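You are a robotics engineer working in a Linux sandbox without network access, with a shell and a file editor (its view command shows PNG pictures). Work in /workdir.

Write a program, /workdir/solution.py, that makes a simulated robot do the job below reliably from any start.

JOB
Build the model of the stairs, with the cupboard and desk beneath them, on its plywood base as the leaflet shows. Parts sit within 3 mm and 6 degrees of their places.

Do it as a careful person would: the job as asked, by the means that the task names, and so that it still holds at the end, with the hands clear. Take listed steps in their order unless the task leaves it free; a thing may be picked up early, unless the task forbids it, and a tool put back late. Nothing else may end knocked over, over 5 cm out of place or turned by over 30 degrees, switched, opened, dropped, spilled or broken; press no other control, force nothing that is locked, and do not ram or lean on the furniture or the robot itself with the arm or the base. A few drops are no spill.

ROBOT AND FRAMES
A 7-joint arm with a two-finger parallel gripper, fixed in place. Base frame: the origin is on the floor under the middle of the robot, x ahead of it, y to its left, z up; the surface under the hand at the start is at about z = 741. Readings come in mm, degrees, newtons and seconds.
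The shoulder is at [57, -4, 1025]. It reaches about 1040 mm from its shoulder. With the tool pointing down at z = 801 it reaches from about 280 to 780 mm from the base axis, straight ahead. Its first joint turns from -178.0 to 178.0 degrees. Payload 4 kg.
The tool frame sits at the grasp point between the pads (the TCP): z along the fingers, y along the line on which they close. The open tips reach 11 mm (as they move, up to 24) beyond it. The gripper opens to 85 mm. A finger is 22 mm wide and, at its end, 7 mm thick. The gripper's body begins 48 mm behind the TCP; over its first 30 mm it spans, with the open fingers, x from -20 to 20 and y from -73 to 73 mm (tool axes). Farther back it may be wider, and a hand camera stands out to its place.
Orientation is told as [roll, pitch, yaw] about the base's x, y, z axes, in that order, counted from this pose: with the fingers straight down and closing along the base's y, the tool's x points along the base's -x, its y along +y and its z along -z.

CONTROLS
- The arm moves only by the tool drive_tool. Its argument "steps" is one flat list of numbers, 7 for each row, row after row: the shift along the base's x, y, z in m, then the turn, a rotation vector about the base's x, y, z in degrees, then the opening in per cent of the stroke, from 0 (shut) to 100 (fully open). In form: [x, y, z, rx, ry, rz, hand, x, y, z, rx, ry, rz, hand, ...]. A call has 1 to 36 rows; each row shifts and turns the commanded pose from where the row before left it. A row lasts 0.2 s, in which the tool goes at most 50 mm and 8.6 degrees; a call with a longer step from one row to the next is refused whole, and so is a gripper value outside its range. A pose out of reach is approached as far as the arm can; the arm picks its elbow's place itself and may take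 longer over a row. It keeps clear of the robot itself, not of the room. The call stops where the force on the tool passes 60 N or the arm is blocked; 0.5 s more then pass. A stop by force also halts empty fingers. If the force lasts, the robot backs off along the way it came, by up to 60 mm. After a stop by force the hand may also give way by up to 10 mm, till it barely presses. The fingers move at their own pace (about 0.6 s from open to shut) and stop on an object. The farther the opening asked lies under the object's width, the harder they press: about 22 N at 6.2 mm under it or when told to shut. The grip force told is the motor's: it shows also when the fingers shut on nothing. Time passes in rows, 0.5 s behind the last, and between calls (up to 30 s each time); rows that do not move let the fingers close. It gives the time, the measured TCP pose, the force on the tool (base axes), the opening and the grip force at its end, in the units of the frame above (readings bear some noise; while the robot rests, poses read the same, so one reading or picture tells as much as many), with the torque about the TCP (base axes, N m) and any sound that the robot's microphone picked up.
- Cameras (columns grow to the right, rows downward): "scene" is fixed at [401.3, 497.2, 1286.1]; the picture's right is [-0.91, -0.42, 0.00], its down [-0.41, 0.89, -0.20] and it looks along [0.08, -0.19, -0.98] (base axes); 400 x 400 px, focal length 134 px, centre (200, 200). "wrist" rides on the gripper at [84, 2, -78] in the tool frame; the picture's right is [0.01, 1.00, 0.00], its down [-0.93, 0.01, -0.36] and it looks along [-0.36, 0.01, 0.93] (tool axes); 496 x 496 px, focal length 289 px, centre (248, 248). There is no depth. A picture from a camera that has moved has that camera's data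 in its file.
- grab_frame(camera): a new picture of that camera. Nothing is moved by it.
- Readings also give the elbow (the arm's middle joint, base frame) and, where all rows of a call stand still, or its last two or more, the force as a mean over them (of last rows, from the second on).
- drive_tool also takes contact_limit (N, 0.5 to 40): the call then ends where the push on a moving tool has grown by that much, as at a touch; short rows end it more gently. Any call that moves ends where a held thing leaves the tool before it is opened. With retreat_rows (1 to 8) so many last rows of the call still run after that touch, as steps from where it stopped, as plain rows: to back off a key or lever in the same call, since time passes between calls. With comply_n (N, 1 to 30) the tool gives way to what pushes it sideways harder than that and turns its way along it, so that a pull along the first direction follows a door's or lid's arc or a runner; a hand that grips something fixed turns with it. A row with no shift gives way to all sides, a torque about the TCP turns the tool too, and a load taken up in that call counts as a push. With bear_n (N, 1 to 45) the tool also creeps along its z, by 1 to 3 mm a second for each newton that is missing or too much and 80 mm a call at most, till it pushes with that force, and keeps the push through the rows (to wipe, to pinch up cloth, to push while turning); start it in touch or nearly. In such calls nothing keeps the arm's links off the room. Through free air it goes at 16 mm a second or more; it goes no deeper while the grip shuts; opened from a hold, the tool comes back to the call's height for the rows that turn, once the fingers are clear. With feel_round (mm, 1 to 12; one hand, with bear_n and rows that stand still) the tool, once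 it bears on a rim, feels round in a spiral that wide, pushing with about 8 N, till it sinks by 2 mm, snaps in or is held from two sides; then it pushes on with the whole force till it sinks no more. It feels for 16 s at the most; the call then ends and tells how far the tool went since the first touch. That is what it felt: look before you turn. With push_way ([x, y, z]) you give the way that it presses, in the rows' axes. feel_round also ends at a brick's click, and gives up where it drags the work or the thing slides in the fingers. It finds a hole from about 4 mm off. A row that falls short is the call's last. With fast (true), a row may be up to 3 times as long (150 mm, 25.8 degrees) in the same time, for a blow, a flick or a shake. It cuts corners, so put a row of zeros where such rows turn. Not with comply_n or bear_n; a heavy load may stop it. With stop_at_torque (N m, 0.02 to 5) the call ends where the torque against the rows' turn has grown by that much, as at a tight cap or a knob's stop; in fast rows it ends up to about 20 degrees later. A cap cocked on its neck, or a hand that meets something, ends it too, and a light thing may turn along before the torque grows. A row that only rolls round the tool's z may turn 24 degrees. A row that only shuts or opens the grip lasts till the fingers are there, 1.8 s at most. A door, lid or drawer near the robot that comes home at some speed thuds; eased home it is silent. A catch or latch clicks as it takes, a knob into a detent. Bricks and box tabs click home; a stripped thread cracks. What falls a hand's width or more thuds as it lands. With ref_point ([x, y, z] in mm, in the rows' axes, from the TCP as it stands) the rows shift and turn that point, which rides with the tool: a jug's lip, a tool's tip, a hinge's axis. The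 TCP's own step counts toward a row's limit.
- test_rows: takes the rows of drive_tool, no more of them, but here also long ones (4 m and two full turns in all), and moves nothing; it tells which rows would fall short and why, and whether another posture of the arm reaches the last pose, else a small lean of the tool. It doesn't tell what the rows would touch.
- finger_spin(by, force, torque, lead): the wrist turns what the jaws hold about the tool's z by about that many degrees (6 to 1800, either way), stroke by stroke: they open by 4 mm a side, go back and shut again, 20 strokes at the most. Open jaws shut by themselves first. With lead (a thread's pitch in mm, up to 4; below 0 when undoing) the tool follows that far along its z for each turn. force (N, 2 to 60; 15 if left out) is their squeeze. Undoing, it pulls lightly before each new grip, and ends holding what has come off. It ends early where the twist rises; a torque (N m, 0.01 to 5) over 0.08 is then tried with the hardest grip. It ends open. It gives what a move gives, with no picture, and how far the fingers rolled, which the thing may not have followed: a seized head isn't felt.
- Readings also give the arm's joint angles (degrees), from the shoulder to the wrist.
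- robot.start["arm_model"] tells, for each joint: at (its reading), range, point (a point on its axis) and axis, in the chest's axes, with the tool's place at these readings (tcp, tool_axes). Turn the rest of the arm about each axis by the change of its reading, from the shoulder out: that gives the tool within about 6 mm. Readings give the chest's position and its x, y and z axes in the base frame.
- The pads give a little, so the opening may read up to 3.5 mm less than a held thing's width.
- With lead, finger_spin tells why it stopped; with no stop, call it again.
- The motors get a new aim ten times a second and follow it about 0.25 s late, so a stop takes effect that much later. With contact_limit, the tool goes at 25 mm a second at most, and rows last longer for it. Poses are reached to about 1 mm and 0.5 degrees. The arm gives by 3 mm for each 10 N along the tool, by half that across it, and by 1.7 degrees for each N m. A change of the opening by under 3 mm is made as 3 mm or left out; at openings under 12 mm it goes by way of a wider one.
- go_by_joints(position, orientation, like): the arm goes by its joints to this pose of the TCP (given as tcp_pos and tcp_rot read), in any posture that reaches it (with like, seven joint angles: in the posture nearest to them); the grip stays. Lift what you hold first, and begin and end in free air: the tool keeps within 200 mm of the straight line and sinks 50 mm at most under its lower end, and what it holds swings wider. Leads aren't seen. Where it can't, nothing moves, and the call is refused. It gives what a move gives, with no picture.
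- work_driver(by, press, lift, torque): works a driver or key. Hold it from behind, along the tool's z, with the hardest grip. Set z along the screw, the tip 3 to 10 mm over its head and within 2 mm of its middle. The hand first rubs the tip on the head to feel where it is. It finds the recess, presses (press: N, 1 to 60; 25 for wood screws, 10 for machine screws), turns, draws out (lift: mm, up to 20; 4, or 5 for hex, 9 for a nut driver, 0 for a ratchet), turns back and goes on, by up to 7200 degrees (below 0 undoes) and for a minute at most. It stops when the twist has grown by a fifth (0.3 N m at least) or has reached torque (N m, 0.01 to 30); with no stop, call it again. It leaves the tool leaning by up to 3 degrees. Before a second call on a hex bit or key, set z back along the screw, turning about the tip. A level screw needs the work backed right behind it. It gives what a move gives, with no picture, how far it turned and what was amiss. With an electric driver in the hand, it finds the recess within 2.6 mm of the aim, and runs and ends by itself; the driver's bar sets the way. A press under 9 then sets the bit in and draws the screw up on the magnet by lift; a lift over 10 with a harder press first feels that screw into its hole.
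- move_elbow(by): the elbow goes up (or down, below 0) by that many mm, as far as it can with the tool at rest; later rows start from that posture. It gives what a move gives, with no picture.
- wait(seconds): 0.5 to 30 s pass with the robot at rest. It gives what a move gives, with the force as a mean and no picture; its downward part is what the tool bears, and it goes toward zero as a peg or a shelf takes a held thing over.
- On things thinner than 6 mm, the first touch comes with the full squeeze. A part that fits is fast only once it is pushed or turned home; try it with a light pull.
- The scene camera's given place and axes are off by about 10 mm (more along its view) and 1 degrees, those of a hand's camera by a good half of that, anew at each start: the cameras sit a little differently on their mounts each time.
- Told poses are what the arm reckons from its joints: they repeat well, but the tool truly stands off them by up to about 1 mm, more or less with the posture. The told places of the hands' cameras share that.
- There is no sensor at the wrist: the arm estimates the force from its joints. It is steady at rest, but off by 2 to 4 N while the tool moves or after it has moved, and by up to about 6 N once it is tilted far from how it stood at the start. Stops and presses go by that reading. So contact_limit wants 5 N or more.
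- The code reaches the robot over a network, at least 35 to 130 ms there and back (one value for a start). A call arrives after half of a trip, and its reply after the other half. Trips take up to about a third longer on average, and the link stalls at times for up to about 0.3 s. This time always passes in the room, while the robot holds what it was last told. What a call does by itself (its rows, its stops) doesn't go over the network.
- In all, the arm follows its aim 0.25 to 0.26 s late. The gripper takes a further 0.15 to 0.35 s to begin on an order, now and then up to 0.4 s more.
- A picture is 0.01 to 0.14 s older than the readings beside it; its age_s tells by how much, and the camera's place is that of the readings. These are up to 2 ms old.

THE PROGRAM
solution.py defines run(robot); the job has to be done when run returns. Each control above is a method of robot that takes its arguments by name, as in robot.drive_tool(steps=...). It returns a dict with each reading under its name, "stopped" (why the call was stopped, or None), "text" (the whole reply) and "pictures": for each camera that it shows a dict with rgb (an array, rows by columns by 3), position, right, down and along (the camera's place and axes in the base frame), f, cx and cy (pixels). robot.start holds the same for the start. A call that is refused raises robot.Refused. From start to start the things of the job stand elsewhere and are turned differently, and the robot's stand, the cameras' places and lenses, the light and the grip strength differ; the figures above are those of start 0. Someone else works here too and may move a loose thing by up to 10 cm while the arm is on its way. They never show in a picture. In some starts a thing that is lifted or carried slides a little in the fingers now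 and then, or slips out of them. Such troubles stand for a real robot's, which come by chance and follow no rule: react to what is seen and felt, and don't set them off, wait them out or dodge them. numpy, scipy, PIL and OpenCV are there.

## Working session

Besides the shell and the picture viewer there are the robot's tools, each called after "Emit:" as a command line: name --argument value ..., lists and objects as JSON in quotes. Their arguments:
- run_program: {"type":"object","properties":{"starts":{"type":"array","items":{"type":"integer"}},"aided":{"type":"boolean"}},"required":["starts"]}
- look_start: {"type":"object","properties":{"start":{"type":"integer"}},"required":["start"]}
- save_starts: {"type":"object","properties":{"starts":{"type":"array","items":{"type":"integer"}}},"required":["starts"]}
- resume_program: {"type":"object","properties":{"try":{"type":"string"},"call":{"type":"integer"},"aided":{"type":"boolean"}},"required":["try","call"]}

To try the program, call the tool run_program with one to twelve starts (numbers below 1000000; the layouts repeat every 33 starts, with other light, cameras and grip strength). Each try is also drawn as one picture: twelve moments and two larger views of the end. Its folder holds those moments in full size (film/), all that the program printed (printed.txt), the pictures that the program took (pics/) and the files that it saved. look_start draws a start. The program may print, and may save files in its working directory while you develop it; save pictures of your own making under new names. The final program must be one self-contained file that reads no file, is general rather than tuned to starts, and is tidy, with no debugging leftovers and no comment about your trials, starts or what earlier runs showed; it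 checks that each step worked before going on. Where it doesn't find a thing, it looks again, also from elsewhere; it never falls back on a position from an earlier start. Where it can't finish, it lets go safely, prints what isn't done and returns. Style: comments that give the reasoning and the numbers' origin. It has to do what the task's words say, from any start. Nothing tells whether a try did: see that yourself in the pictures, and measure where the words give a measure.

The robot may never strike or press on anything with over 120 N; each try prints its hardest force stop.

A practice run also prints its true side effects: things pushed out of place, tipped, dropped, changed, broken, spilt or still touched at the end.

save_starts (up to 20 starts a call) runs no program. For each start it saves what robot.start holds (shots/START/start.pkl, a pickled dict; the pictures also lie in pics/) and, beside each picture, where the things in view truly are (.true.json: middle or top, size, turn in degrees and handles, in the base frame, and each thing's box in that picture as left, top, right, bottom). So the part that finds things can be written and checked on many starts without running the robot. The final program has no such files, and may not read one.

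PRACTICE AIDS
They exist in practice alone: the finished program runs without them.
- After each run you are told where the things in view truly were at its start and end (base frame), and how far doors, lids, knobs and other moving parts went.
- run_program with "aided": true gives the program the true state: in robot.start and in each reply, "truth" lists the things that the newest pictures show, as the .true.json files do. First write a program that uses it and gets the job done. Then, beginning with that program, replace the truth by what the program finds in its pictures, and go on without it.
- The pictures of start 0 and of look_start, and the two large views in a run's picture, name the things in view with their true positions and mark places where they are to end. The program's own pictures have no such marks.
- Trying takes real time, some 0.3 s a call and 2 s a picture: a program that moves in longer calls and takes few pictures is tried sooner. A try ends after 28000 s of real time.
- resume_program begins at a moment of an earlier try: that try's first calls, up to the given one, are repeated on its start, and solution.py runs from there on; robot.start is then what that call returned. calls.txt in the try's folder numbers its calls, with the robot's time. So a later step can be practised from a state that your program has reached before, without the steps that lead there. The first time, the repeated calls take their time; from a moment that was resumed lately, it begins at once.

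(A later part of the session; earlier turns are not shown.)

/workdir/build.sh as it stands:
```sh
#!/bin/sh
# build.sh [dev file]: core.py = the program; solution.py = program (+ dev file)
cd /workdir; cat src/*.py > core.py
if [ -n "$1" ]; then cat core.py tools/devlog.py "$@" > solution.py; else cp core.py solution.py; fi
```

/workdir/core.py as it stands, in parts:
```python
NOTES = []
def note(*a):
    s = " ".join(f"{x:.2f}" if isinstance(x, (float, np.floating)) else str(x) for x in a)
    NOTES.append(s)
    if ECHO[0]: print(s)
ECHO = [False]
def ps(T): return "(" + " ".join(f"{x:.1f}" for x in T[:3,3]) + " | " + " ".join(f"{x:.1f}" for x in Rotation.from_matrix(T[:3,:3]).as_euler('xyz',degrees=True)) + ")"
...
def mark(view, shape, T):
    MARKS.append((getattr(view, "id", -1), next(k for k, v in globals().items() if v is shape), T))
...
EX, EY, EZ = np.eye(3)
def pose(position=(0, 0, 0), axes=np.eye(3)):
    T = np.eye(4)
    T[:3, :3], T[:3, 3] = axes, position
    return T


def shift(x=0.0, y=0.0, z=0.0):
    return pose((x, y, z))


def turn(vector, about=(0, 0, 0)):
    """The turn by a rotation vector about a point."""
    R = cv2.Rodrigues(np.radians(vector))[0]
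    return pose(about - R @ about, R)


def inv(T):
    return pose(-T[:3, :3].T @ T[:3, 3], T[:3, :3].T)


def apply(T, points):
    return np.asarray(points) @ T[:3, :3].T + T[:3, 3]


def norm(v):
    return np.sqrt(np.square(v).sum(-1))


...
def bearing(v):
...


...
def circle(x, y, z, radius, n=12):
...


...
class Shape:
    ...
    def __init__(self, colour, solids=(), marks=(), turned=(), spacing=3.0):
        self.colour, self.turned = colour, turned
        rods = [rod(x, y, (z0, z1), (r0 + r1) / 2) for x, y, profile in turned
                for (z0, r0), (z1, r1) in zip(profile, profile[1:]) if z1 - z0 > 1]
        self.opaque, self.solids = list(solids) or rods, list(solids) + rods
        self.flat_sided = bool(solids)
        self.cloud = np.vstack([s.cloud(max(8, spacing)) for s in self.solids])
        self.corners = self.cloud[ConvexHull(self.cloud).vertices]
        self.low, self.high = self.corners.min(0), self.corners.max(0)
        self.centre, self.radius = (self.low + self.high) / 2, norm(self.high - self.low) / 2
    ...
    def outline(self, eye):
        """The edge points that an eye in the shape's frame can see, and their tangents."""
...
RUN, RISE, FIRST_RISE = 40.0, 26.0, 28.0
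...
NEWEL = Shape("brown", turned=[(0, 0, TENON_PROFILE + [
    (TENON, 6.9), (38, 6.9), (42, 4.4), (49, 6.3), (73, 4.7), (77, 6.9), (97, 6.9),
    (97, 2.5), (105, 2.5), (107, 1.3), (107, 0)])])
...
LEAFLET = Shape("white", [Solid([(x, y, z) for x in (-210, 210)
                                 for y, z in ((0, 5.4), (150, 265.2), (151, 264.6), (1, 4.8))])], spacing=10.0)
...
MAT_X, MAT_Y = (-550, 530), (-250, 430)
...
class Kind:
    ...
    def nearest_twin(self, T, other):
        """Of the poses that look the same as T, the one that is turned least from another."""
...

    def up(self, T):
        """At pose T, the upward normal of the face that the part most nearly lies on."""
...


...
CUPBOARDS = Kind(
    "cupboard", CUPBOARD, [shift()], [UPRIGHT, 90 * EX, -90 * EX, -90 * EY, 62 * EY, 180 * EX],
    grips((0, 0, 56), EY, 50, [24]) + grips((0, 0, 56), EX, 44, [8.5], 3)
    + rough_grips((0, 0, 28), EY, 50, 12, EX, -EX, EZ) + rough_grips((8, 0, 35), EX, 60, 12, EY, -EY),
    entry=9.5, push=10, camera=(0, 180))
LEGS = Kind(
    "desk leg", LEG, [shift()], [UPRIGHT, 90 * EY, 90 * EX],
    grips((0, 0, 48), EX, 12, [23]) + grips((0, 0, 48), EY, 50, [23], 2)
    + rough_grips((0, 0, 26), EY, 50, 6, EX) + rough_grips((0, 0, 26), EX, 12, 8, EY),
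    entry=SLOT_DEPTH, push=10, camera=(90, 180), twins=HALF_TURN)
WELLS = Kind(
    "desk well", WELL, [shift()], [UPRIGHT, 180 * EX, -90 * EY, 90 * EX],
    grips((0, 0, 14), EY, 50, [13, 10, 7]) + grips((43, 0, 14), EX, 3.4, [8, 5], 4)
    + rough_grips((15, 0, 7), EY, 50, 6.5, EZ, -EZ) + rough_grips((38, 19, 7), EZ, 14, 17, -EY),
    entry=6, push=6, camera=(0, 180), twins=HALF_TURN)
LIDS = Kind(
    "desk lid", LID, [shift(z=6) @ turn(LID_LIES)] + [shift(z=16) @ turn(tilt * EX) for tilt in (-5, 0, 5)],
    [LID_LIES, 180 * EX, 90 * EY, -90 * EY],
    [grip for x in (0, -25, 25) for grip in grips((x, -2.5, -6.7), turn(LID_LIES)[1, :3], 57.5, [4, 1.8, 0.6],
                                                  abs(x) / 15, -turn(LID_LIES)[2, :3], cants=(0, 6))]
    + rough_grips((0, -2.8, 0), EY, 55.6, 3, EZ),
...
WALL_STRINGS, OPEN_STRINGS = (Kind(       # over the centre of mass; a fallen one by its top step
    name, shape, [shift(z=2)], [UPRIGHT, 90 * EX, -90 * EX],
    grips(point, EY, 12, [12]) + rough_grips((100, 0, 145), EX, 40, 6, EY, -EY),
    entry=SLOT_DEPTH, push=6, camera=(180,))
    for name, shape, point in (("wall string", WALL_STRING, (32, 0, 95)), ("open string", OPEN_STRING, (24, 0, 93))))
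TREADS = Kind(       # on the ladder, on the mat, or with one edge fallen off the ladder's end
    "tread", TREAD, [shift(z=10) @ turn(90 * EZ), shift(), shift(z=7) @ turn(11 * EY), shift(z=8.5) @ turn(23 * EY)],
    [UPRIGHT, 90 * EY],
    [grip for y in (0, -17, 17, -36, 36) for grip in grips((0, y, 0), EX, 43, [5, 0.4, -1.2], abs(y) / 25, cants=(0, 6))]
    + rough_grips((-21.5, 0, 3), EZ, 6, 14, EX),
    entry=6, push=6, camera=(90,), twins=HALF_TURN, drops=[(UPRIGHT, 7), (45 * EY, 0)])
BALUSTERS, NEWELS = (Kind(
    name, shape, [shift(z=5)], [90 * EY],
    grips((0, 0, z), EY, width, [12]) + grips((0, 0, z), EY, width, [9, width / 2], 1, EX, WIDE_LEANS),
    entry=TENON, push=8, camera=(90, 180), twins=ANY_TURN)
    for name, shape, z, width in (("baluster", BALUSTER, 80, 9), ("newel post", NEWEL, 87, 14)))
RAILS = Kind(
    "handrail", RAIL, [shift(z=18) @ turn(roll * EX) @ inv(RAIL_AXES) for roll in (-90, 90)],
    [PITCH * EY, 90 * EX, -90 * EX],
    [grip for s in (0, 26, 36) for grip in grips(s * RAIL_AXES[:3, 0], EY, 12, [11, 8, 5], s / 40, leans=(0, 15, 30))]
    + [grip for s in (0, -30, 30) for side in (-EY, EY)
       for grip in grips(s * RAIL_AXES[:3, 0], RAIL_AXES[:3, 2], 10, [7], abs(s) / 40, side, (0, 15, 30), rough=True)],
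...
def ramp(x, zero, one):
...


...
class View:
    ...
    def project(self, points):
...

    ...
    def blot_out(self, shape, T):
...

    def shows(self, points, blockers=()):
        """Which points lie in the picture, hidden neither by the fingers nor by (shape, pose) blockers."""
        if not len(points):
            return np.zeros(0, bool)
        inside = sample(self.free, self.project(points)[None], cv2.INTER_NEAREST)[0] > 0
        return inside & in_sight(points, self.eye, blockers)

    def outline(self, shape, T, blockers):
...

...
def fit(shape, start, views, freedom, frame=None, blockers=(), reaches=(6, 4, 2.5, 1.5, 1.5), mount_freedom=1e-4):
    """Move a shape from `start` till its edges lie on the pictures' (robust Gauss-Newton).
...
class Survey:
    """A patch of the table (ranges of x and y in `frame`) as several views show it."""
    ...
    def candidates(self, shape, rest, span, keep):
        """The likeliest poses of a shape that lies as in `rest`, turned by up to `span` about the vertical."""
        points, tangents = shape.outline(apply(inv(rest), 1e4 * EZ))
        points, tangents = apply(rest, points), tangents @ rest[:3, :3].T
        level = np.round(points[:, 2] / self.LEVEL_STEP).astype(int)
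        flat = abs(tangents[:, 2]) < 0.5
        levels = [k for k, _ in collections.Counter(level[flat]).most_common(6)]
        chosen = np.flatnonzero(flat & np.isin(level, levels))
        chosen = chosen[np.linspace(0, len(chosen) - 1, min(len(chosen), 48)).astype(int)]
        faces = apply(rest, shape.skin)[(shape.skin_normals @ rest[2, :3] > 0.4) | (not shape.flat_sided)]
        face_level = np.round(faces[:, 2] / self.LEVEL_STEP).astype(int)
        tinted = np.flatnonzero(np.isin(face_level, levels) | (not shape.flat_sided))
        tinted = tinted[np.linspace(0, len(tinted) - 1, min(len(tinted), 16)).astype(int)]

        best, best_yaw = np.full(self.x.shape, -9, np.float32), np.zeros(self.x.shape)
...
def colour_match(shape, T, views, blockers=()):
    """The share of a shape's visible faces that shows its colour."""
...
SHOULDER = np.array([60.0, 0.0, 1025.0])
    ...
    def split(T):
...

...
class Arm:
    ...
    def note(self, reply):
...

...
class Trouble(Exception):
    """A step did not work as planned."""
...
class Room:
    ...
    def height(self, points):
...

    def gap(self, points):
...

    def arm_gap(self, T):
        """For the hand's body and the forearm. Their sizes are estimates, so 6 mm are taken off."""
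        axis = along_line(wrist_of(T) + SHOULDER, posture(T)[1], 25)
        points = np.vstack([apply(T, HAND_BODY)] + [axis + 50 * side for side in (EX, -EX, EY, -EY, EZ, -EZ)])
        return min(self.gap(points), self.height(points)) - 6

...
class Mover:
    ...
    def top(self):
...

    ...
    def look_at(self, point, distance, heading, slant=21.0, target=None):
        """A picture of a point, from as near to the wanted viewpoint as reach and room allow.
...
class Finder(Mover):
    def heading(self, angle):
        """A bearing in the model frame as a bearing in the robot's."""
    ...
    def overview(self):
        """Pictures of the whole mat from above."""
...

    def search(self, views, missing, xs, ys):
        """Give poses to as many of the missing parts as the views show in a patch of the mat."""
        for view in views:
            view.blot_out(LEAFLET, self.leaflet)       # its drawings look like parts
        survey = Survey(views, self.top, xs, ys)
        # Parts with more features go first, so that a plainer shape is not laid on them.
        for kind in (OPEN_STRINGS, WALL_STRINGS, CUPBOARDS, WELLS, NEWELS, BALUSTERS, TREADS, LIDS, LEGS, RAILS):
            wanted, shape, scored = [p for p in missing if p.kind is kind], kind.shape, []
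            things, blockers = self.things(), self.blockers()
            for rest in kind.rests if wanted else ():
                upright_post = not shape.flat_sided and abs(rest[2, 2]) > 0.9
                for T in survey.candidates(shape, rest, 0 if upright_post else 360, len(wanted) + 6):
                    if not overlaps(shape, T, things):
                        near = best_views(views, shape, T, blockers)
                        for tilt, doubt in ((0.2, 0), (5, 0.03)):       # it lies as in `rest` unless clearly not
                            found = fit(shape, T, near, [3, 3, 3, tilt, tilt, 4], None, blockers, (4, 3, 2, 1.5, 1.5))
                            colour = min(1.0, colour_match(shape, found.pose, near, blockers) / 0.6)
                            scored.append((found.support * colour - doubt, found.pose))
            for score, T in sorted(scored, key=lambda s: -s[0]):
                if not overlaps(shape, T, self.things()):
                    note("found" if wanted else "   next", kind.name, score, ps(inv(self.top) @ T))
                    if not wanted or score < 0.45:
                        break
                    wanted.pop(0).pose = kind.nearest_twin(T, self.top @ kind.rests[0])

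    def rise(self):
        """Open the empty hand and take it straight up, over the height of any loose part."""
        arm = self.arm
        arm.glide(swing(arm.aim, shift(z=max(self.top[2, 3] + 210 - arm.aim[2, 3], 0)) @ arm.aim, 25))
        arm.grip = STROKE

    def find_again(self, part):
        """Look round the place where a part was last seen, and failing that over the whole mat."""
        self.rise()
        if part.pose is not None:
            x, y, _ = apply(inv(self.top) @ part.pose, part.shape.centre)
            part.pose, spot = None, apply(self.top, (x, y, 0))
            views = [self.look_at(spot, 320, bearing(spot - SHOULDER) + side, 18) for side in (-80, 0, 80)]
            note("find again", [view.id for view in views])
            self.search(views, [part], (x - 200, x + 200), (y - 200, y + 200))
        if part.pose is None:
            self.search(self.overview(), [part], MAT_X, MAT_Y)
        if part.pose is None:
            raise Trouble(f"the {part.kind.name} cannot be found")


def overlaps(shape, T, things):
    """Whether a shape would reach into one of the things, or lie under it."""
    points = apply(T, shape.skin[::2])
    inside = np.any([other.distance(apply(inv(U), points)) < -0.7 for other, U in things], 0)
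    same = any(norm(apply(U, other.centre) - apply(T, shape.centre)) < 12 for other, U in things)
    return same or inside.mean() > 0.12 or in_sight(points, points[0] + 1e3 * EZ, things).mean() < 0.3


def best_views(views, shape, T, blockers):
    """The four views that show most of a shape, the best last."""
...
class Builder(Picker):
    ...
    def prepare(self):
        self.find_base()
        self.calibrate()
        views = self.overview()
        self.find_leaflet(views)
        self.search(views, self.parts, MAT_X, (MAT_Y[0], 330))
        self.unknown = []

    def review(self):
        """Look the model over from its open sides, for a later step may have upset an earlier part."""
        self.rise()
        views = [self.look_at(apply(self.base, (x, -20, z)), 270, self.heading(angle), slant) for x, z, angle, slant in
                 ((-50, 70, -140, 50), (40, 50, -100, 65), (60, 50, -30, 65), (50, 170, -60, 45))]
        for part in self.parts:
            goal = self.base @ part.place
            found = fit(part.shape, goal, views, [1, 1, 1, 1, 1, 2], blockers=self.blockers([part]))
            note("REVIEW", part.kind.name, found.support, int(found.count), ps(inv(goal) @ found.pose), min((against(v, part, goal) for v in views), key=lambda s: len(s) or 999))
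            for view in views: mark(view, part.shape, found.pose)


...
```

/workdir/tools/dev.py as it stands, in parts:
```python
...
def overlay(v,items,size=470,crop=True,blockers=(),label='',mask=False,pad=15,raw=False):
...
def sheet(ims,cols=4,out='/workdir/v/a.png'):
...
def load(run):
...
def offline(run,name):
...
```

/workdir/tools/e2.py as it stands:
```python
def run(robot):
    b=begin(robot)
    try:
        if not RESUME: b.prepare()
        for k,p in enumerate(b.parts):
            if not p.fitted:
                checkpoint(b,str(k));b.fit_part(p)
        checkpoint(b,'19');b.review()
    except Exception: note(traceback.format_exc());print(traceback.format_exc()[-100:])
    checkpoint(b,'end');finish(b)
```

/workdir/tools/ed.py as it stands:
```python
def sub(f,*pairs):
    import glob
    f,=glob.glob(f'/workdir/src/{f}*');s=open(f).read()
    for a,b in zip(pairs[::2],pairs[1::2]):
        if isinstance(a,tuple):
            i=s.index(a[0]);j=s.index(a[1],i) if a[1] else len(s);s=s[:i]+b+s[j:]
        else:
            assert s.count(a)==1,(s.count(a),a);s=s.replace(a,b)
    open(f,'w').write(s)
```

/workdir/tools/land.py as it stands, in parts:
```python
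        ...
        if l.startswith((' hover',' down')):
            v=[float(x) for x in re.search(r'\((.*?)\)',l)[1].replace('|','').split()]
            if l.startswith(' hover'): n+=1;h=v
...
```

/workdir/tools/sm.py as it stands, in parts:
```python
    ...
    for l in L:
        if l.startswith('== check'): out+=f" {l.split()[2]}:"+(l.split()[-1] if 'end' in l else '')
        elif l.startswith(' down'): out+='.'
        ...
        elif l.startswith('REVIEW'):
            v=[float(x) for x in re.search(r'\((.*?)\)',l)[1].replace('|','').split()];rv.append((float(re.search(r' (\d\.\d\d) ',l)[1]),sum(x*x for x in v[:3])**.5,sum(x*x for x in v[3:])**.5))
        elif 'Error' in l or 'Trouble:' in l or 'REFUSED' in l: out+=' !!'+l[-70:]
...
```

```bash
cd /workdir; cat > tools/st.py <<'E'
# st.py RUNPREFIX... : offsets at the last 'down', at inspection and in the review, by part number
import sys,glob,re,collections,numpy as np
np.set_printoptions(precision=1,suppress=True,linewidth=200,sign=' ')
A=collections.defaultdict(lambda:collections.defaultdict(list))
def vec(l): return [float(x) for x in re.search(r'\((.*?)\)',l)[1].replace('|','').split()]
for a in sys.argv[1:]:
  for d in sorted(glob.glob(f'/workdir/runs/{a}*/notes.txt')):
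    r=0
    for l in open(d):
        if l.startswith('== check'): k=l.split()[2];n=0
        elif l.startswith('pick'): n=0
        elif l.startswith(' down'): last=vec(l);n+=1
        elif l.startswith('INSPECT'):
            A[k]['down'].append(last);A[k]['insp'].append(vec(l));A[k]['n'].append(n);A[k]['sup'].append(float(re.search(r' (\d\.\d\d) ',l)[1]))
        elif l.startswith('REVIEW'): A[str(r%19)]['rev'].append(vec(l));A[str(r%19)]['rs'].append(float(re.search(r' (\d\.\d\d) ',l)[1]));r+=1
for k,v in A.items():
    f=lambda x:f"{np.mean(x,0)[:3]}±{np.std(x,0)[:3]}" if x else ''
    print(k,len(v['n']),'pecks %.1f max %d'%(np.mean(v['n']),max(v['n'])),'down',f(v['down']),'insp',f(v['insp']),min(v['sup']),'rev',np.mean(v['rev'],0)[:3] if v['rev'] else '',min(v['rs'],default=''))
E
python3 tools/st.py 008 009 010 011; sed -n '/checkpoint 1 /,/checkpoint 2 /p' runs/010_start0/notes.txt | grep -E '^ (down|hover)' | cut -c1-100 | head -30;  sed -n '/checkpoint 1 /,/checkpoint 2 /p' runs/011_start4/notes.txt | grep -E '^ (down|hover)|INSP' | cut -c1-100
```

```text
0 11 pecks 1.9 max 11 down [ 0.   0.1 -0.2]±[ 0.5  0.4  0.4] insp [-0.1 -0.1 -0.2]±[ 0.3  0.4  0.3] 0.7 rev [-0.2  0.3  0.5] 0.59
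1 11 pecks 3.0 max 13 down [ 0.1 -0.1 -0.2]±[ 0.2  0.5  0.6] insp [ 0.2 -0.2  0.2]±[ 0.2  0.4  0.4] 0.62 rev [-0.4  0.4  0. ] 0.57
2 11 pecks 1.0 max 1 down [ 0.1  0.3 -0.8]±[ 0.2  0.3  1.2] insp [-0.1  0.2 -0.2]±[ 0.2  0.3  0.6] 0.28 rev [-0.3 -0.1  0.3] 0.52
3 9 pecks 1.0 max 1 down [ 0.1  0.3  0.2]±[ 0.4  0.3  1.6] insp [-0.3 -0.2 -0. ]±[ 0.4  0.5  0.6] 0.53 rev [ 0.1  0.1  0.6] 0.58
4 9 pecks 1.8 max 7 down [ 0.2  0.2 -0.1]±[ 0.3  0.3  0.1] insp [ 0.1 -0.  -0.3]±[ 0.5  0.3  0.2] 0.54 rev [-0.2 -0.4  0.2] 0.54
5 9 pecks 1.4 max 4 down [ 0.1  0.1 -0.1]±[ 0.4  0.2  0.3] insp [-0.   0.1 -0.2]±[ 0.2  0.2  0.2] 0.81 rev [ 0.1  0.2  0.1] 0.83
6 9 pecks 1.0 max 1 down [ 0.   0.2 -0.1]±[ 0.2  0.2  0.4] insp [-0.2  0.1 -0.5]±[ 0.3  0.3  0.2] 0.72 rev [ 0.   0.3  0.1] 0.61
7 9 pecks 1.0 max 1 down [ 0.1  0.4 -2.3]±[ 0.4  0.2  0.4] insp [-0.5  0.1 -0.4]±[ 0.2  0.2  0.2] 0.83 rev [-0.2  0.2  0.1] 0.63
8 9 pecks 1.0 max 1 down [-0.   0.2 -0.4]±[ 0.2  0.2  0.4] insp [-0.  -0.1 -0.5]±[ 0.3  0.2  0.1] 0.76 rev [-0.1  0.4  0. ] 0.61
9 8 pecks 1.0 max 1 down [ 0.1  0.4 -0.6]±[ 0.2  0.4  0.7] insp [-0.1 -0.1 -0.7]±[ 0.3  0.2  0.1] 0.72 rev [-0.1  0.4  0. ] 0.57
10 6 pecks 1.0 max 1 down [ 0.1  0.3 -0.3]±[ 0.2  0.3  0.3] insp [ 0.   0.2 -0.5]±[ 0.4  0.6  0.2] 0.73 rev [ 0.1  0.5 -0.1] 0.57
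11 6 pecks 1.0 max 1 down [ 0.2  0.6 -0.3]±[ 0.3  0.2  0.2] insp [-0.   0.  -0.4]±[ 0.3  0.3  0.5] 0.71 rev [ 0.   0.4 -0.2] 0.62
12 6 pecks 1.8 max 6 down [ 0.2  0.1 -0.4]±[ 0.2  0.3  1. ] insp [-0.1  0.1  0.1]±[ 0.4  0.3  0.1] 0.6 rev [-0.1 -0.2  0.5] 0.69
13 6 pecks 1.8 max 6 down [ 0.1  0.4 -0.5]±[ 0.4  0.3  1.3] insp [-0.2 -0.1 -0.1]±[ 0.3  0.4  0.4] 0.68 rev [ 0.1  0.1  0.2] 0.7
14 6 pecks 1.5 max 4 down [ 0.   0.1 -0.2]±[ 0.4  0.2  0.9] insp [-0.2  0.1  0. ]±[ 0.2  0.4  0.2] 0.57 rev [ 0.   0.2  0. ] 0.68
15 6 pecks 1.5 max 4 down [ 0.4  0.2 -0.4]±[ 0.2  0.2  1.1] insp [-0.1 -0.1 -0.1]±[ 0.4  0.2  0.3] 0.7 rev [ 0.3  0.3  0. ] 0.68
16 5 pecks 1.0 max 1 down [-0.1  0.  -0.7]±[ 0.2  0.3  0.4] insp [-0.  -0.  -0.3]±[ 0.2  0.3  0.2] 0.51 rev [ 0.   0.3  0.3] 0.72
17 4 pecks 1.0 max 1 down [ 0.3  0.1 -0.1]±[ 0.2  0.6  0.4] insp [-0.1  0.  -0.1]±[ 0.1  0.1  0.1] 0.49 rev [ 0.  -0.1  0.2] 0.83
18 2 pecks 1.0 max 1 down [-0.2  0.4 -2.4]±[ 0.5  0.2  2.1] insp [ 0.6 -0.1 -1. ]±[ 0.   0.   0.2] 0.72 rev [ 0.2  0.2  0.2] 0.66
 hover (0.7 -0.3 10.0 | -0.1 -0.1 -0.1) [ 0.4  1.2 -0.1]
 hover (0.4 0.2 10.6 | -0.2 -0.1 -0.1) [ 0.4  1.1 -0.2]
 down (-0.4 -0.1 6.1 | 0.3 0.0 -0.1) [ 0.8  1.2 -0.1] True
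 hover (0.3 -0.3 11.2 | -0.1 -0.0 -0.1) [-0.2  1.1 -0.9]
 down (0.6 0.1 6.4 | -0.1 -0.0 -0.1) [-0.6  1.2 -0.5] True
 hover (-0.1 0.3 11.7 | -0.1 -0.0 -0.1) [ 0.7  0.6 -2.1]
 down (-0.2 0.5 7.0 | -0.1 -0.0 -0.1) [0.2 0.8 1. ] True
 hover (0.3 -0.5 11.2 | 0.2 0.1 0.3) [ 0.4  1.3 -1.2]
 down (0.4 -0.7 5.9 | 0.2 0.1 0.3) [-0.1 -0.1  0.3] True
 hover (0.0 1.5 10.7 | 0.2 0.0 0.3) [-0.5  0.6 -1.8]
 down (0.3 0.8 6.9 | 0.1 0.0 -0.2) [-0.1  0.5  0.4] True
 hover (-1.5 0.4 10.3 | -0.2 -0.0 0.1) [ 0.5 -0.1 -1.9]
 down (-0.3 -0.0 6.7 | -0.2 -0.0 0.1) [ 0.4 -0.3 -0.1] True
 hover (-0.7 -1.1 10.6 | -0.1 -0.1 0.1) [-0.2 -0.6 -1.6]
 down (-0.1 -0.7 6.2 | -0.1 -0.1 0.1) [ 0.5 -1.1  0.7] True
 hover (1.2 0.2 10.6 | -0.1 -0.1 0.1) [ 0.2 -0.4 -1.3]
 down (1.0 -0.3 6.2 | -0.1 -0.1 0.1) [ 0.1 -0.6 -0.9] True
 hover (0.9 1.6 10.4 | -0.1 0.0 -0.4) [-1.4  0.2 -2.3]
 down (0.7 1.8 7.3 | -0.1 0.0 -0.4) [-0.7  0.   0.3] True
 hover (-0.7 0.8 10.9 | 0.4 0.1 0.1) [ 1.9 -0.8 -2. ]
 down (-0.7 0.7 7.3 | 0.4 0.2 0.1) [ 1.3 -0.5 -0.2] True
 hover (-1.5 0.2 10.4 | -0.1 -0.1 0.1) [ 0.4 -1.2 -1.7]
 down (-1.4 0.3 7.0 | -0.1 -0.1 0.1) [ 0.1 -0.1 -0.5] True
 hover (0.1 -1.4 11.1 | -0.1 -0.1 0.1) [ 0.9  0.8 -1. ]
 down (0.2 -1.0 5.8 | -0.1 -0.1 0.1) [0.6 0.7 0.3] True
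 hover (0.2 -1.0 10.9 | -0.0 -0.0 0.1) [ 0.3  1.3 -1. ]
 down (0.2 -1.1 -0.6 | -0.0 -0.0 0.1) [ 0.4 -0.5  0.9] True
 hover (0.1 -0.5 10.3 | 0.1 0.2 0.0) [0.4 0.7 0.5]
 hover (-0.3 -0.1 11.7 | 0.1 0.0 0.1) [-0.4  1.2  0.6]
 down (-0.2 -0.2 5.7 | 0.1 0.0 0.1) [ 0.2  2.  -1. ] True
 hover (0.1 -0.3 11.3 | -0.0 0.0 0.1) [-0.6  1.  -1.1]
 down (0.1 0.4 6.1 | -0.0 0.0 0.1) [-0.6  1.4  1.2] True
 hover (0.1 -0.2 10.4 | 0.1 0.0 -0.5) [ 0.8  1.2 -0.2]
 down (0.2 0.1 5.9 | 0.1 0.0 -0.4) [0.9 1.2 1.5] True
 hover (0.3 -0.1 11.1 | 0.0 0.0 0.1) [ 1.   1.6 -0.1]
 down (0.3 -0.1 6.2 | 0.0 0.0 0.1) [ 0.4  2.  -0.1] True
 hover (0.3 -0.2 11.0 | 0.0 -0.0 0.0) [-0.8  1.  -0.6]
 down (0.0 0.6 6.8 | 0.0 -0.0 0.0) [-0.3  1.4  0.6] True
 hover (-0.4 -0.3 10.5 | -0.1 0.0 0.1) [-0.1  1.4 -0.4]
 down (-0.5 -0.0 5.9 | -0.1 0.0 0.1) [-0.1  1.8 -0.3] True
 hover (-0.2 -0.3 10.9 | 0.0 -0.0 0.1) [-0.1  0.4  0.7]
 down (-0.4 -0.3 -0.6 | 0.0 -0.0 0.1) [0.  1.  0.7] True
INSPECT desk leg 0.66 61 0.97 (-0.3 -0.8 0.5 | -0.8 0.1 0.1) TRUE [-0.1  0.7  0.1] foot 0.2 tilt 0
```

```bash
cd /workdir; grep -n -B6 -A12 'TROUBLE' runs/011_start4/notes.txt | cut -c1-170 | head -40;  grep -n -B4 -A3 'out of the fingers' runs/011_start6/notes.txt runs/011_start1/notes.txt runs/010_start0/notes.txt | cut -c1-190; cat tools/see.py
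```

```text
251- remeasure 96 0.79 0.79 78 0.71 (288.0 -180.0 -12.7 | -0.0 -0.0 -120.0)
252- remeasure 97 0.76 0.74 67 0.67 (288.3 -180.0 -12.6 | 0.0 -0.1 -120.0)
253- at (0.2 -0.4 0.6 | 0.1 -0.0 0.2) [-0.5  1.4  0.3]
254- shut 9.30 (0.2 -0.4 0.4 | 0.1 -0.0 0.2) [-0.6  1.4  0.4] 95.20
255- held 98 0.71 53 (-0.0 -0.1 -0.1 | -0.3 0.0 -0.0) 9.30 TRUE [-0.5  0.4  0.6] foot 0.1 tilt 0
256-  [298] drive_tool heard: thud / stopped in row 14: the held thing left the tool; the commanded pose is now the measured one
257:TROUBLE the baluster slipped out of the fingers
258-find again [99, 100, 101]
259-found baluster 0.27 (175.1 -253.4 2.6 | 0.1 0.1 -0.0)
260-found baluster 0.20 (116.0 -245.7 3.7 | 0.0 0.0 0.0)
261:TROUBLE the baluster cannot be found
262-Traceback (most recent call last):
263-  File "solution.py", line 1697, in run
264-    checkpoint(b,str(k));b.fit_part(p)
265-                         ~~~~~~~~~~^^^
266-  File "solution.py", line 1599, in fit_part
267-    self.find_again(part)
268-    ~~~~~~~~~~~~~~~^^^^^^
269-  File "solution.py", line 1177, in find_again
270-    raise Trouble(f"the {part.kind.name} cannot be found")
271-<run_path>.Trouble: the baluster cannot be found
272-
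273-== checkpoint end call 325 t 592.70 real 592
runs/011_start6/notes.txt-338- at (-0.4 0.0 0.4 | 0.1 -0.1 -0.2) [-0.1  1.5  0.2]
runs/011_start6/notes.txt-339- shut 14.00 (0.2 0.7 -0.2 | -0.2 -0.1 -0.1) [ 0.5  1.1 -1.2] 71.70
runs/011_start6/notes.txt-340- held 132 0.65 78 (-0.0 0.3 0.2 | 0.5 0.0 0.0) 14.00 TRUE [-0.2  0.2  1.1] foot 0.6 tilt 0
runs/011_start6/notes.txt-341-  [391] drive_tool heard: thud / stopped in row 11: the held thing left the tool; the commanded pose is now the measured one
runs/011_start6/notes.txt:342:TROUBLE the newel post slipped out of the fingers
runs/011_start6/notes.txt-343-find again [133, 134, 135]
runs/011_start6/notes.txt-344-found newel post 0.25 (101.6 -52.1 11.7 | 0.1 0.0 0.0)
runs/011_start6/notes.txt-345-found newel post 0.34 (9.6 -59.1 2.5 | -0.0 -0.0 0.0)
--
runs/011_start1/notes.txt-147- at (0.0 -0.4 0.3 | -0.2 -0.0 -0.2) [0.6 0.1 1.4]
runs/011_start1/notes.txt-148- shut 42.80 (-0.1 -0.5 -0.6 | -0.2 -0.0 -0.2) [0.5 0.  1.5] 58.80
runs/011_start1/notes.txt-149- held 62 0.90 102 (0.3 0.1 0.6 | 0.1 0.1 0.2) 42.80 TRUE [-0.   0.5  0.8] foot 1.1 tilt 0
runs/011_start1/notes.txt-150-  [179] drive_tool stopped in row 4: the held thing left the tool; the commanded pose is now the measured one
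runs/011_start1/notes.txt:151:TROUBLE the tread slipped out of the fingers
runs/011_start1/notes.txt-152-find again [63, 64, 65]
runs/011_start1/notes.txt-153-found tread 0.81 (244.7 -11.0 15.7 | 0.0 0.0 -74.8)
runs/011_start1/notes.txt-154-pick tread 3.50 1.20 1.31 0.98 59 59 (0.0 0.0 23.9 | 180.0 0.0 90.0)
--
runs/010_start0/notes.txt-260- at (-0.1 0.4 0.2 | 0.1 -0.1 0.0) [-0.1  1.8  1. ]
runs/010_start0/notes.txt-261- shut 42.70 (-0.1 0.2 0.4 | 0.1 -0.1 0.0) [-0.4  1.9  0.6] 22.10
runs/010_start0/notes.txt-262- held 101 0.92 102 (-0.5 0.2 -0.3 | -0.2 0.1 -0.0) 42.70 TRUE [-140.8  104.1  -12.3] foot -12.0 tilt 0
runs/010_start0/notes.txt-263-  [312] drive_tool heard: thud / stopped in row 15: the held thing left the tool; the commanded pose is now the measured one
runs/010_start0/notes.txt:264:TROUBLE the tread slipped out of the fingers
runs/010_start0/notes.txt-265-find again [102, 103, 104]
runs/010_start0/notes.txt-266-found tread 0.80 (118.3 101.0 0.4 | 0.0 0.1 109.3)
runs/010_start0/notes.txt-267-   next tread 0.29 (198.3 21.2 0.9 | -8.1 -6.4 -166.5)
# see.py RUN id id ... : pictures with the program's fits (id: whole picture, idc: cropped to the first mark, idl: to the last, idr: raw)
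from dev import *
import core
D,V=load(sys.argv[1]);ims=[];n=len(sys.argv)-2;cols=min(n,3 if n in(5,6,9) else 4);size=min(620,1800//cols)
for a in sys.argv[2:]:
    i=int(a.rstrip('clr'));it=[(getattr(core,k),T) for j,k,T in D['marks'] if j==i];bl=it
    if 'c' in a: it=it[:1]
    if 'l' in a: it=it[-1:]
    ims.append(overlay(V[i],it,size,crop='c' in a or 'l' in a,blockers=bl,label=a,pad=25,raw='r' in a))
sheet(ims,cols)
```

```bash
cd /workdir/tools; python3 - <<'E'
from dev import *
ims=[]
for run,ids in (('011_start4',(99,100,101)),('011_start6',(133,134,135))):
    D,V=load(run);ims+=[overlay(V[i],[],496,False,label=str(i)) for i in ids]
sheet(ims,3)
E
```

```text
(no output)
```

View /workdir/v/a.png

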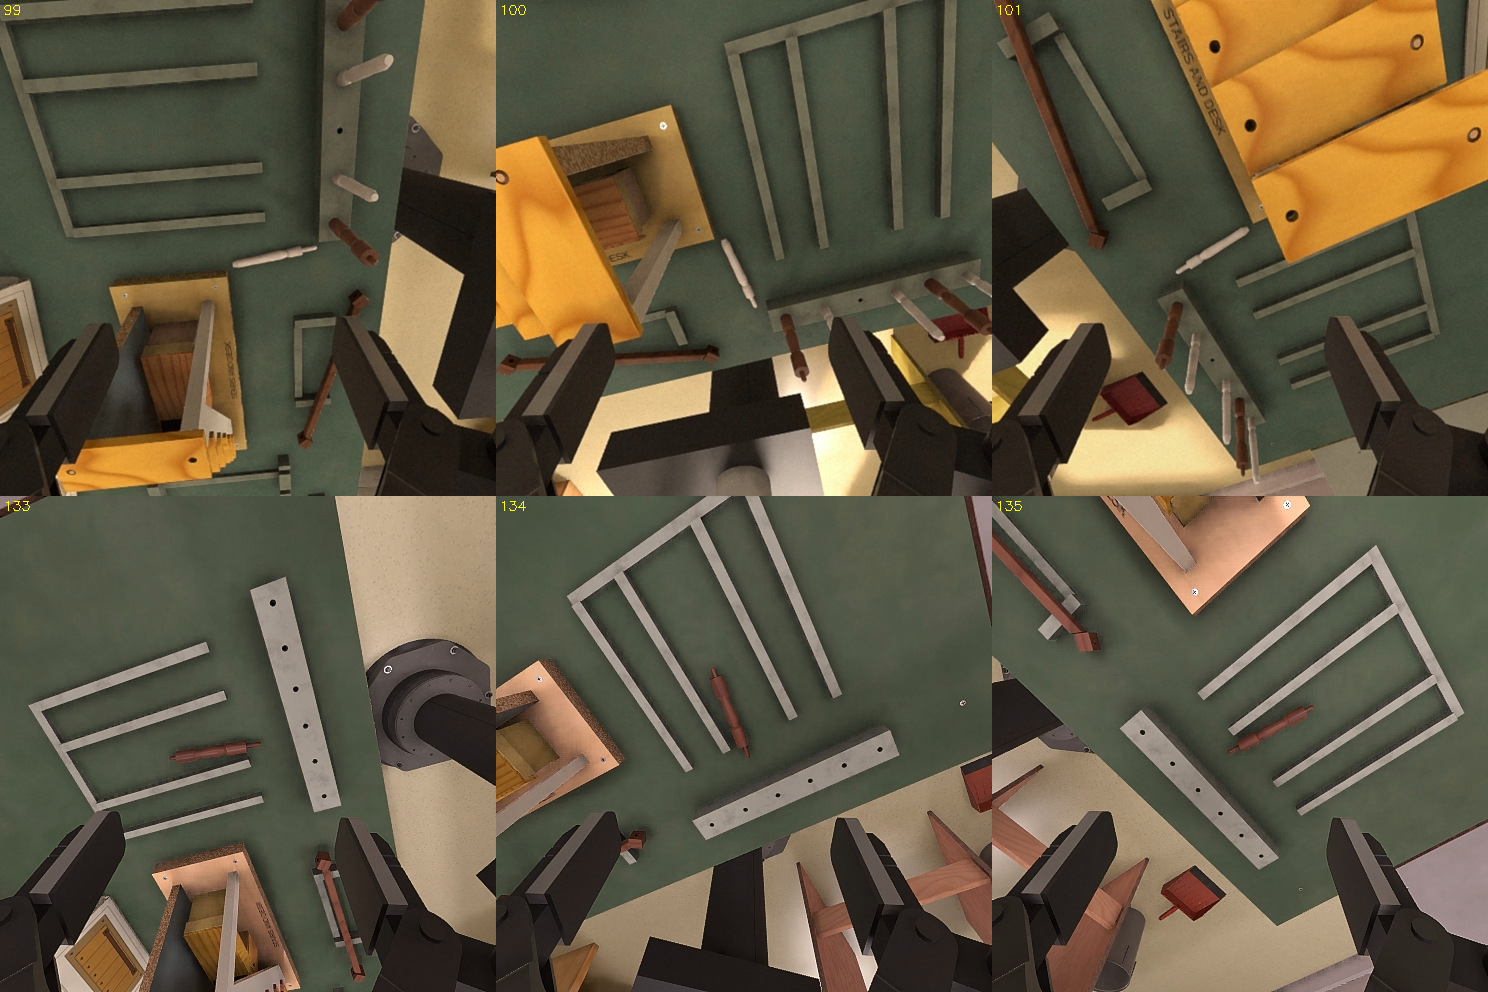

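```bash
cd /workdir/tools; python3 - <<'E'
from ed import sub
sub('30_',
'''    def shows(self, points''','''    def blot_edges(self, things):
        """Leave out the edges that belong to (shape, pose) things, so that no other shape is laid on them."""
        lines = []
        for shape, T in things:
            points, tangents = self.outline(shape, T, things)
            lines += list(self.project(apply(T, points[:, None] + tangents[:, None] * shape.spacing * [[-0.6], [0.6]])))
        cv2.polylines(self.free, [line.round().astype(np.int32) for line in lines], False, 0, 2)

    def shows(self, points''')
sub('10_','''        self.colour, self.turned = colour, turned''','''        self.colour, self.turned, self.spacing = colour, turned, spacing''')
sub('40_','''        flat = abs(tangents[:, 2]) < 0.5
''','''        flat = abs(tangents[:, 2]) < 0.6
''')
sub('70_',
('    def search(self, views','    def rise'),
'''    def survey(self, views, xs, ys):
        for view in views:
            view.blot_out(LEAFLET, self.leaflet)       # its drawings look like parts
            view.blot_edges(self.blockers())
        return Survey(views, self.top, xs, ys)

    def matches(self, survey, shape, rests, keep):
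        """(score, pose) for the places where a shape may lie as in one of the rests, the best first."""
        things, blockers, room, scored = self.things(), self.blockers(), self.room(), []
        for rest in rests:
            upright_post = not shape.flat_sided and abs(rest[2, 2]) > 0.9
            for T in survey.candidates(shape, rest, 0 if upright_post else 360, keep):
                if room.bears(apply(T, shape.cloud), 12) and not overlaps(shape, T, things):
                    near = best_views(survey.views, shape, T, blockers)
                    scored += [rate(shape, T, near, blockers, tilted) for tilted in (False, True)]
        return sorted(scored, key=lambda s: -s[0])

    def find_parts(self, views):
        """Give poses to as many parts as the views show."""
        # Parts with more features go first, so that a plainer shape is not laid on them.
        survey = self.survey(views, MAT_X, MAT_Y)
        for kind in (OPEN_STRINGS, WALL_STRINGS, CUPBOARDS, WELLS, NEWELS, BALUSTERS, TREADS, LIDS, LEGS, RAILS):
            wanted = [p for p in self.parts if p.kind is kind]
            for score, T in self.matches(survey, kind.shape, kind.rests, len(wanted) + 6):
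                if not overlaps(kind.shape, T, self.things()):
                    note("found" if wanted else "   next", kind.name, score, ps(inv(self.top) @ T))
                    if not wanted or score < 0.45:
                        break
                    wanted.pop(0).pose = kind.nearest_twin(T, self.top @ kind.rests[0])

    def hunt(self, kind, views, xs, ys):
        """The score and the pose of the best match for a part that may lie on any face, anywhere, or be propped up."""
        survey, shape = self.survey(views, xs, ys), kind.shape
        things, blockers, room = self.things(), self.blockers(), self.room()

        def possible(scored):
            return (s for s in scored if room.bears(apply(s[1], shape.cloud), 4) and not overlaps(shape, s[1], blockers))

        def polished(best):
            centre, near = apply(best[1], shape.centre), best_views(views, shape, best[1], blockers)
            turns = [180 * EZ] + [angle * axis for angle in (12, 28) for axis in circle(0, 0, 0, 1, 6)]
            moves = [turn(t, centre) for t in turns] + [pose(7 * s * axis) for axis in best[1][:3, :3].T for s in (-1, 1)]
            scored = [rate(shape, M @ best[1], near, blockers, k > 0) for k, M in enumerate(moves)]
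            better = next(possible(sorted(scored, key=lambda s: -s[0])), best)
            return polished(better) if better[0] > best[0] + 0.01 else better if better[0] > best[0] else best
        best = (0.0, None)
        for heights in ((0, 9, 18), range(30, 180, 13)):      # on the mat, a rack or the base; else on the model
            if best[0] < 0.6:
                rests = kind.rests + [shift(z=height) @ face for face in kind.faces for height in heights]
                scored = self.matches(survey, shape, rests, 3)
                best = max([best, *possible(map(polished, scored[:8:2]))], key=lambda s: s[0])
        note(" hunt", [view.id for view in views], best[0], best[1] is not None and ps(inv(self.top) @ best[1]))
        if best[1] is not None:
            for view in views: mark(view, shape, best[1])
        return best

''',
('    def find_again(self, part):','def overlaps'),
'''    def look_round(self, spot, distance):
        return [self.look_at(spot, distance, bearing(spot - SHOULDER) + side, 25) for side in (-80, 0, 80)]

    def look_model_over(self):
        """Pictures of the model from its open sides."""
        return [self.look_at(apply(self.base, (x, -20, z)), 270, self.heading(angle), slant) for x, z, angle, slant in
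                ((-50, 70, -140, 50), (40, 50, -100, 65), (60, 50, -30, 65), (50, 170, -60, 45))]

    def find_again(self, part):
        """Look round the place where a part was last, and failing that everywhere. A close look has to confirm it."""
        def patch(spot, half):
            return [(middle - half, middle + half) for middle in apply(inv(self.top), spot)[:2]]
        self.rise()
        last, part.pose, part.fitted, views = part.pose, None, False, []
        for nearby in (True, False, False)[last is None:]:
            if nearby:
                spot = apply(self.top, apply(inv(self.top) @ last, part.shape.centre) * (1, 1, 0))
                views, area = self.look_round(spot, 320), patch(spot, 220)
            elif len(views) < 10:
                views, area = views + self.look_model_over() + self.overview(), (MAT_X, MAT_Y)
            score, T = self.hunt(part.kind, views, *area)
            if score > 0.3:
                spot = apply(T, part.shape.centre)
                views += self.look_round(spot, 150 + part.shape.radius)
                score, T = self.hunt(part.kind, views[-3:], *patch(spot, part.shape.radius + 30))
                if score > 0.45:
                    part.pose = part.kind.nearest_twin(T, self.top if last is None else last)
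                    return
        raise Trouble(f"the {part.kind.name} cannot be found")


def rate(shape, T, views, blockers, tilted):
    """Fit a shape and score it by its edges and its colour. A free tilt flatters the fit, so it costs a little."""
    tilt = 5 if tilted else 0.2
    found = fit(shape, T, views, [3, 3, 3, tilt, tilt, 4], None, blockers, (4, 3, 2, 1.5, 1.5))
    colour = min(1.0, colour_match(shape, found.pose, views, blockers) / 0.6)
    return found.support * colour * ramp(found.count, 0, 60) - 0.03 * tilted, found.pose


''')
sub('60_','''    def arm_gap(self, T):''','''    def bears(self, points, margin):
        """Whether a body with these points touches something, give or take the margin."""
        return -margin < self.height(points) and min(self.height(points), self.gap(points)) < margin

    def arm_gap(self, T):''')
sub('90_','self.search(views, self.parts, MAT_X, (MAT_Y[0], 330))','self.find_parts(views)',
('        views = [self.look_at(apply(self.base, (x, -20, z))','        for part in self.parts:\n            goal'),'        views = self.look_model_over()\n')
E
cd ..; ./build.sh tools/e2.py; cat > tools/t14.py <<'E'
# t14.py RUN:checkpoint:view,view,... : offline hunt for the checkpoint's part
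from dev import *
ims=[]
for a in sys.argv[1:]:
    run,k,ids=a.split(':');b,D,V=offline(run,k);p=b.parts[int(k)];ids=[int(i) for i in ids.split(',')]
    first=[T for j,n,T in D['marks'] if V[j].log['call']>D['check'][k]['call']][0]
    q=min((q for q in b.parts if q.kind is p.kind and not q.fitted),key=lambda q:norm((q.pose-first)[:3,3]));q.pose=None
    views=[V[i] for i in ids];c=views[0].camera;s=apply(inv(b.top),c[:3,3]+(b.top[2,3]-c[2,3])/c[2,2]*c[:3,2]);t=time.time()
    area=((s[0]-220,s[0]+220),(s[1]-220,s[1]+220)) if len(ids)<7 else (MAT_X,MAT_Y)
    sc,T=b.hunt(p.kind,views,*area);print(time.time()-t)
    ims+=[overlay(v,[(p.shape,T)],300,label=str(v.id),blockers=b.blockers(),mask=True,pad=40) for v in best_views(views,p.shape,T,b.blockers())[-3:]]
    q.pose=T;t=time.time();b.hunt(p.kind,views,*area);print(time.time()-t)
sheet(ims,6)
E
cd tools; python3 t14.py 011_start4:12:99,100,101 011_start6:17:133,134,135 011_start1:7:63,64,65 010_start0:7:102,103,104
```

```text
 hunt [99, 100, 101] 0.83 (168.8 -165.9 5.5 | 179.8 89.9 -82.2)
3.709904193878174
 hunt [99, 100, 101] 0.28 (174.9 -253.8 1.9 | 0.1 0.0 -0.0)
10.291933059692383
 hunt [133, 134, 135] 0.49 (277.2 -129.7 7.1 | -179.0 90.0 -96.9)
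14.064795970916748
 hunt [133, 134, 135] 0.30 (151.1 -52.5 42.8 | 0.1 89.3 -178.4)
15.043670177459717
 hunt [63, 64, 65] 0.82 (244.8 -11.0 15.8 | -0.0 -0.0 105.2)
5.681003570556641
 hunt [63, 64, 65] 0.33 (131.2 16.8 28.2 | -2.5 -12.2 179.1)
20.184232711791992
 hunt [102, 103, 104] 0.79 (118.3 101.0 0.4 | 0.0 0.0 109.3)
17.747431993484497
 hunt [102, 103, 104] 0.00 False
17.197676181793213
```

View /workdir/v/a.png

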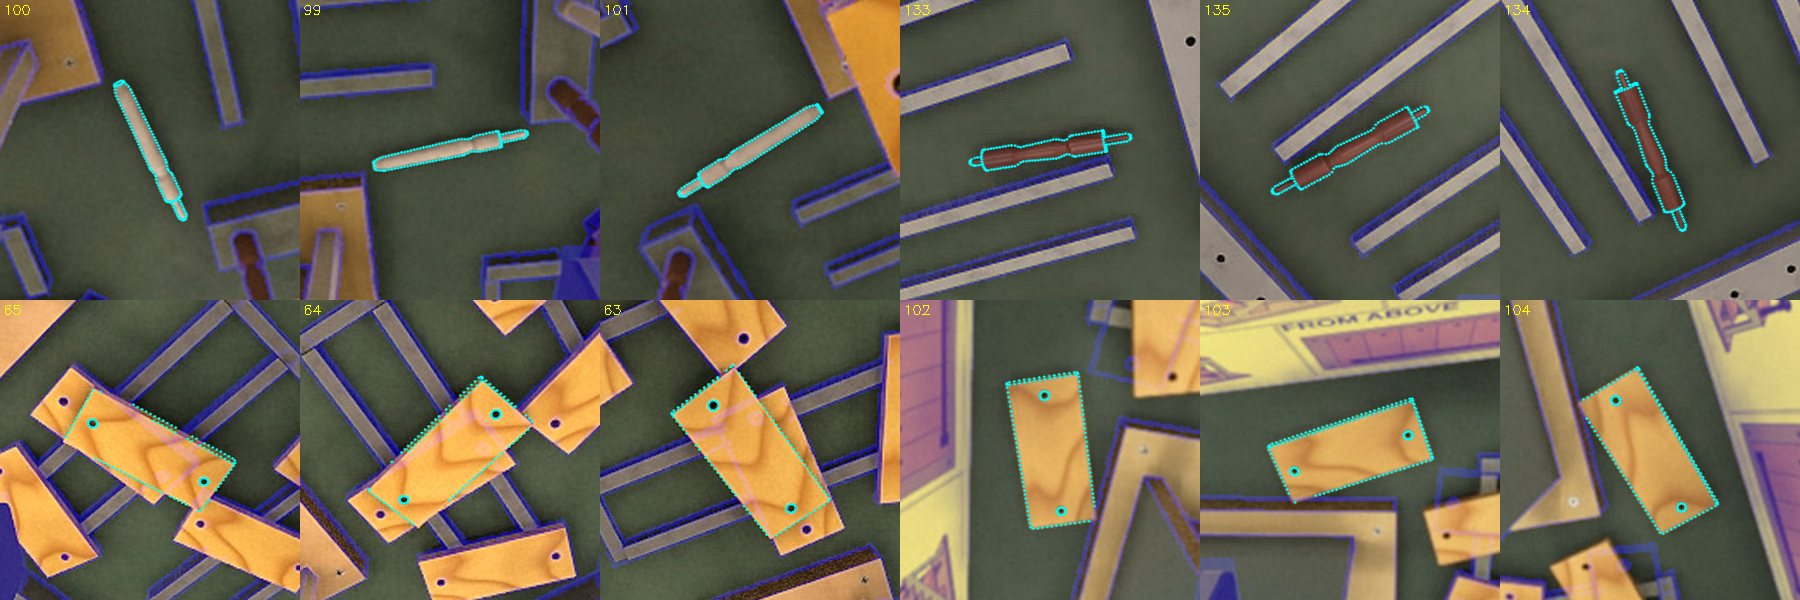

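```bash
cd /workdir/tools; cat > t4.py <<'E'
# t4.py RUN... : offline first search, compared with the run's
from dev import *
import re
ECHO[0]=False
for run in sys.argv[1:]:
    b,D,V=offline(run,'0');old=[p.pose for p in b.parts];NOTES.clear();t=time.time()
    for p in b.parts: p.pose=None
    b.find_parts(V[8:18])
    f=sorted((float(re.search(r' (-?\d\.\d\d) ',l)[1]),l.split()[1][:4]+l.split()[2][:4]) for l in NOTES if l.startswith('found'));n=sorted((float(re.search(r' (-?\d\.\d\d) ',l)[1]),l.split()[1][:4]+l.split()[2][:4]) for l in NOTES if l.startswith('   next'))
    d=[min(norm(apply(p.pose,p.shape.centre)-apply(T,p.shape.centre)) for T,q in zip(old,b.parts) if q.kind is p.kind and T is not None) if p.pose is not None else 999 for p in b.parts]
    print(run,len(f),f[:3],n[-2:],'moved %.1f'%max(d),b.parts[int(np.argmax(d))].kind.name,'%.0fs'%(time.time()-t),flush=True)
E
(python3 t4.py 008_start2 010_start0 011_start1 011_start3 > /tmp/a.txt &) ; python3 t4.py 011_start4 011_start5 011_start6 011_start12; sleep 5; cat /tmp/a.txt; python3 - <<'E'
from dev import *
b,D,V=offline('011_start6','17');b.parts[17].pose=None
T=b.top@pose((277.2,-129.7,7.1),Rotation.from_euler('xyz',[-179,90,-96.9],degrees=True).as_matrix())
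for i in (133,134,135):
    f=fit(NEWEL,T,[V[i]],[.5]*6,reaches=(2,1.5,1.5));print(f.support,f.count,colour_match(NEWEL,f.pose,[V[i]]))
E
```

```text
011_start4 19 [(0.58, 'newepost'), (0.61, 'hand0.61'), (0.61, 'newepost')] [(0.45, 'trea0.45'), (0.51, 'deskleg')] moved 0.4 baluster 30s
011_start5 19 [(0.54, 'newepost'), (0.55, 'newepost'), (0.61, 'hand0.61')] [(0.45, 'desklid'), (0.45, 'trea0.45')] moved 0.2 tread 31s
011_start6 19 [(0.63, 'hand0.63'), (0.65, 'newepost'), (0.67, 'newepost')] [(0.5, 'trea0.50'), (0.51, 'deskwell')] moved 0.3 desk lid 32s
011_start12 19 [(0.56, 'newepost'), (0.58, 'hand0.58'), (0.58, 'newepost')] [(0.44, 'hand0.44'), (0.5, 'trea0.50')] moved 0.2 handrail 32s
008_start2 19 [(0.59, 'newepost'), (0.6, 'hand0.60'), (0.63, 'newepost')] [(0.48, 'hand0.48'), (0.53, 'trea0.53')] moved 0.7 handrail 31s
010_start0 19 [(0.59, 'deskleg'), (0.6, 'balu0.60'), (0.6, 'wallstri')] [(0.45, 'trea0.45'), (0.52, 'hand0.52')] moved 1.5 handrail 31s
011_start1 19 [(0.67, 'hand0.67'), (0.72, 'deskleg'), (0.72, 'newepost')] [(0.46, 'deskwell'), (0.51, 'trea0.51')] moved 0.2 baluster 32s
011_start3 19 [(0.61, 'newepost'), (0.63, 'newepost'), (0.65, 'balu0.65')] [(0.48, 'trea0.48'), (0.51, 'hand0.51')] moved 0.5 handrail 32s
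0.5296652532059268 134.88313381561693 0.9831559922878419
0.4465495727694908 137.85936674368293 0.9765396667792686
0.5002200826964783 128.56109142823186 0.9796613028478148
```

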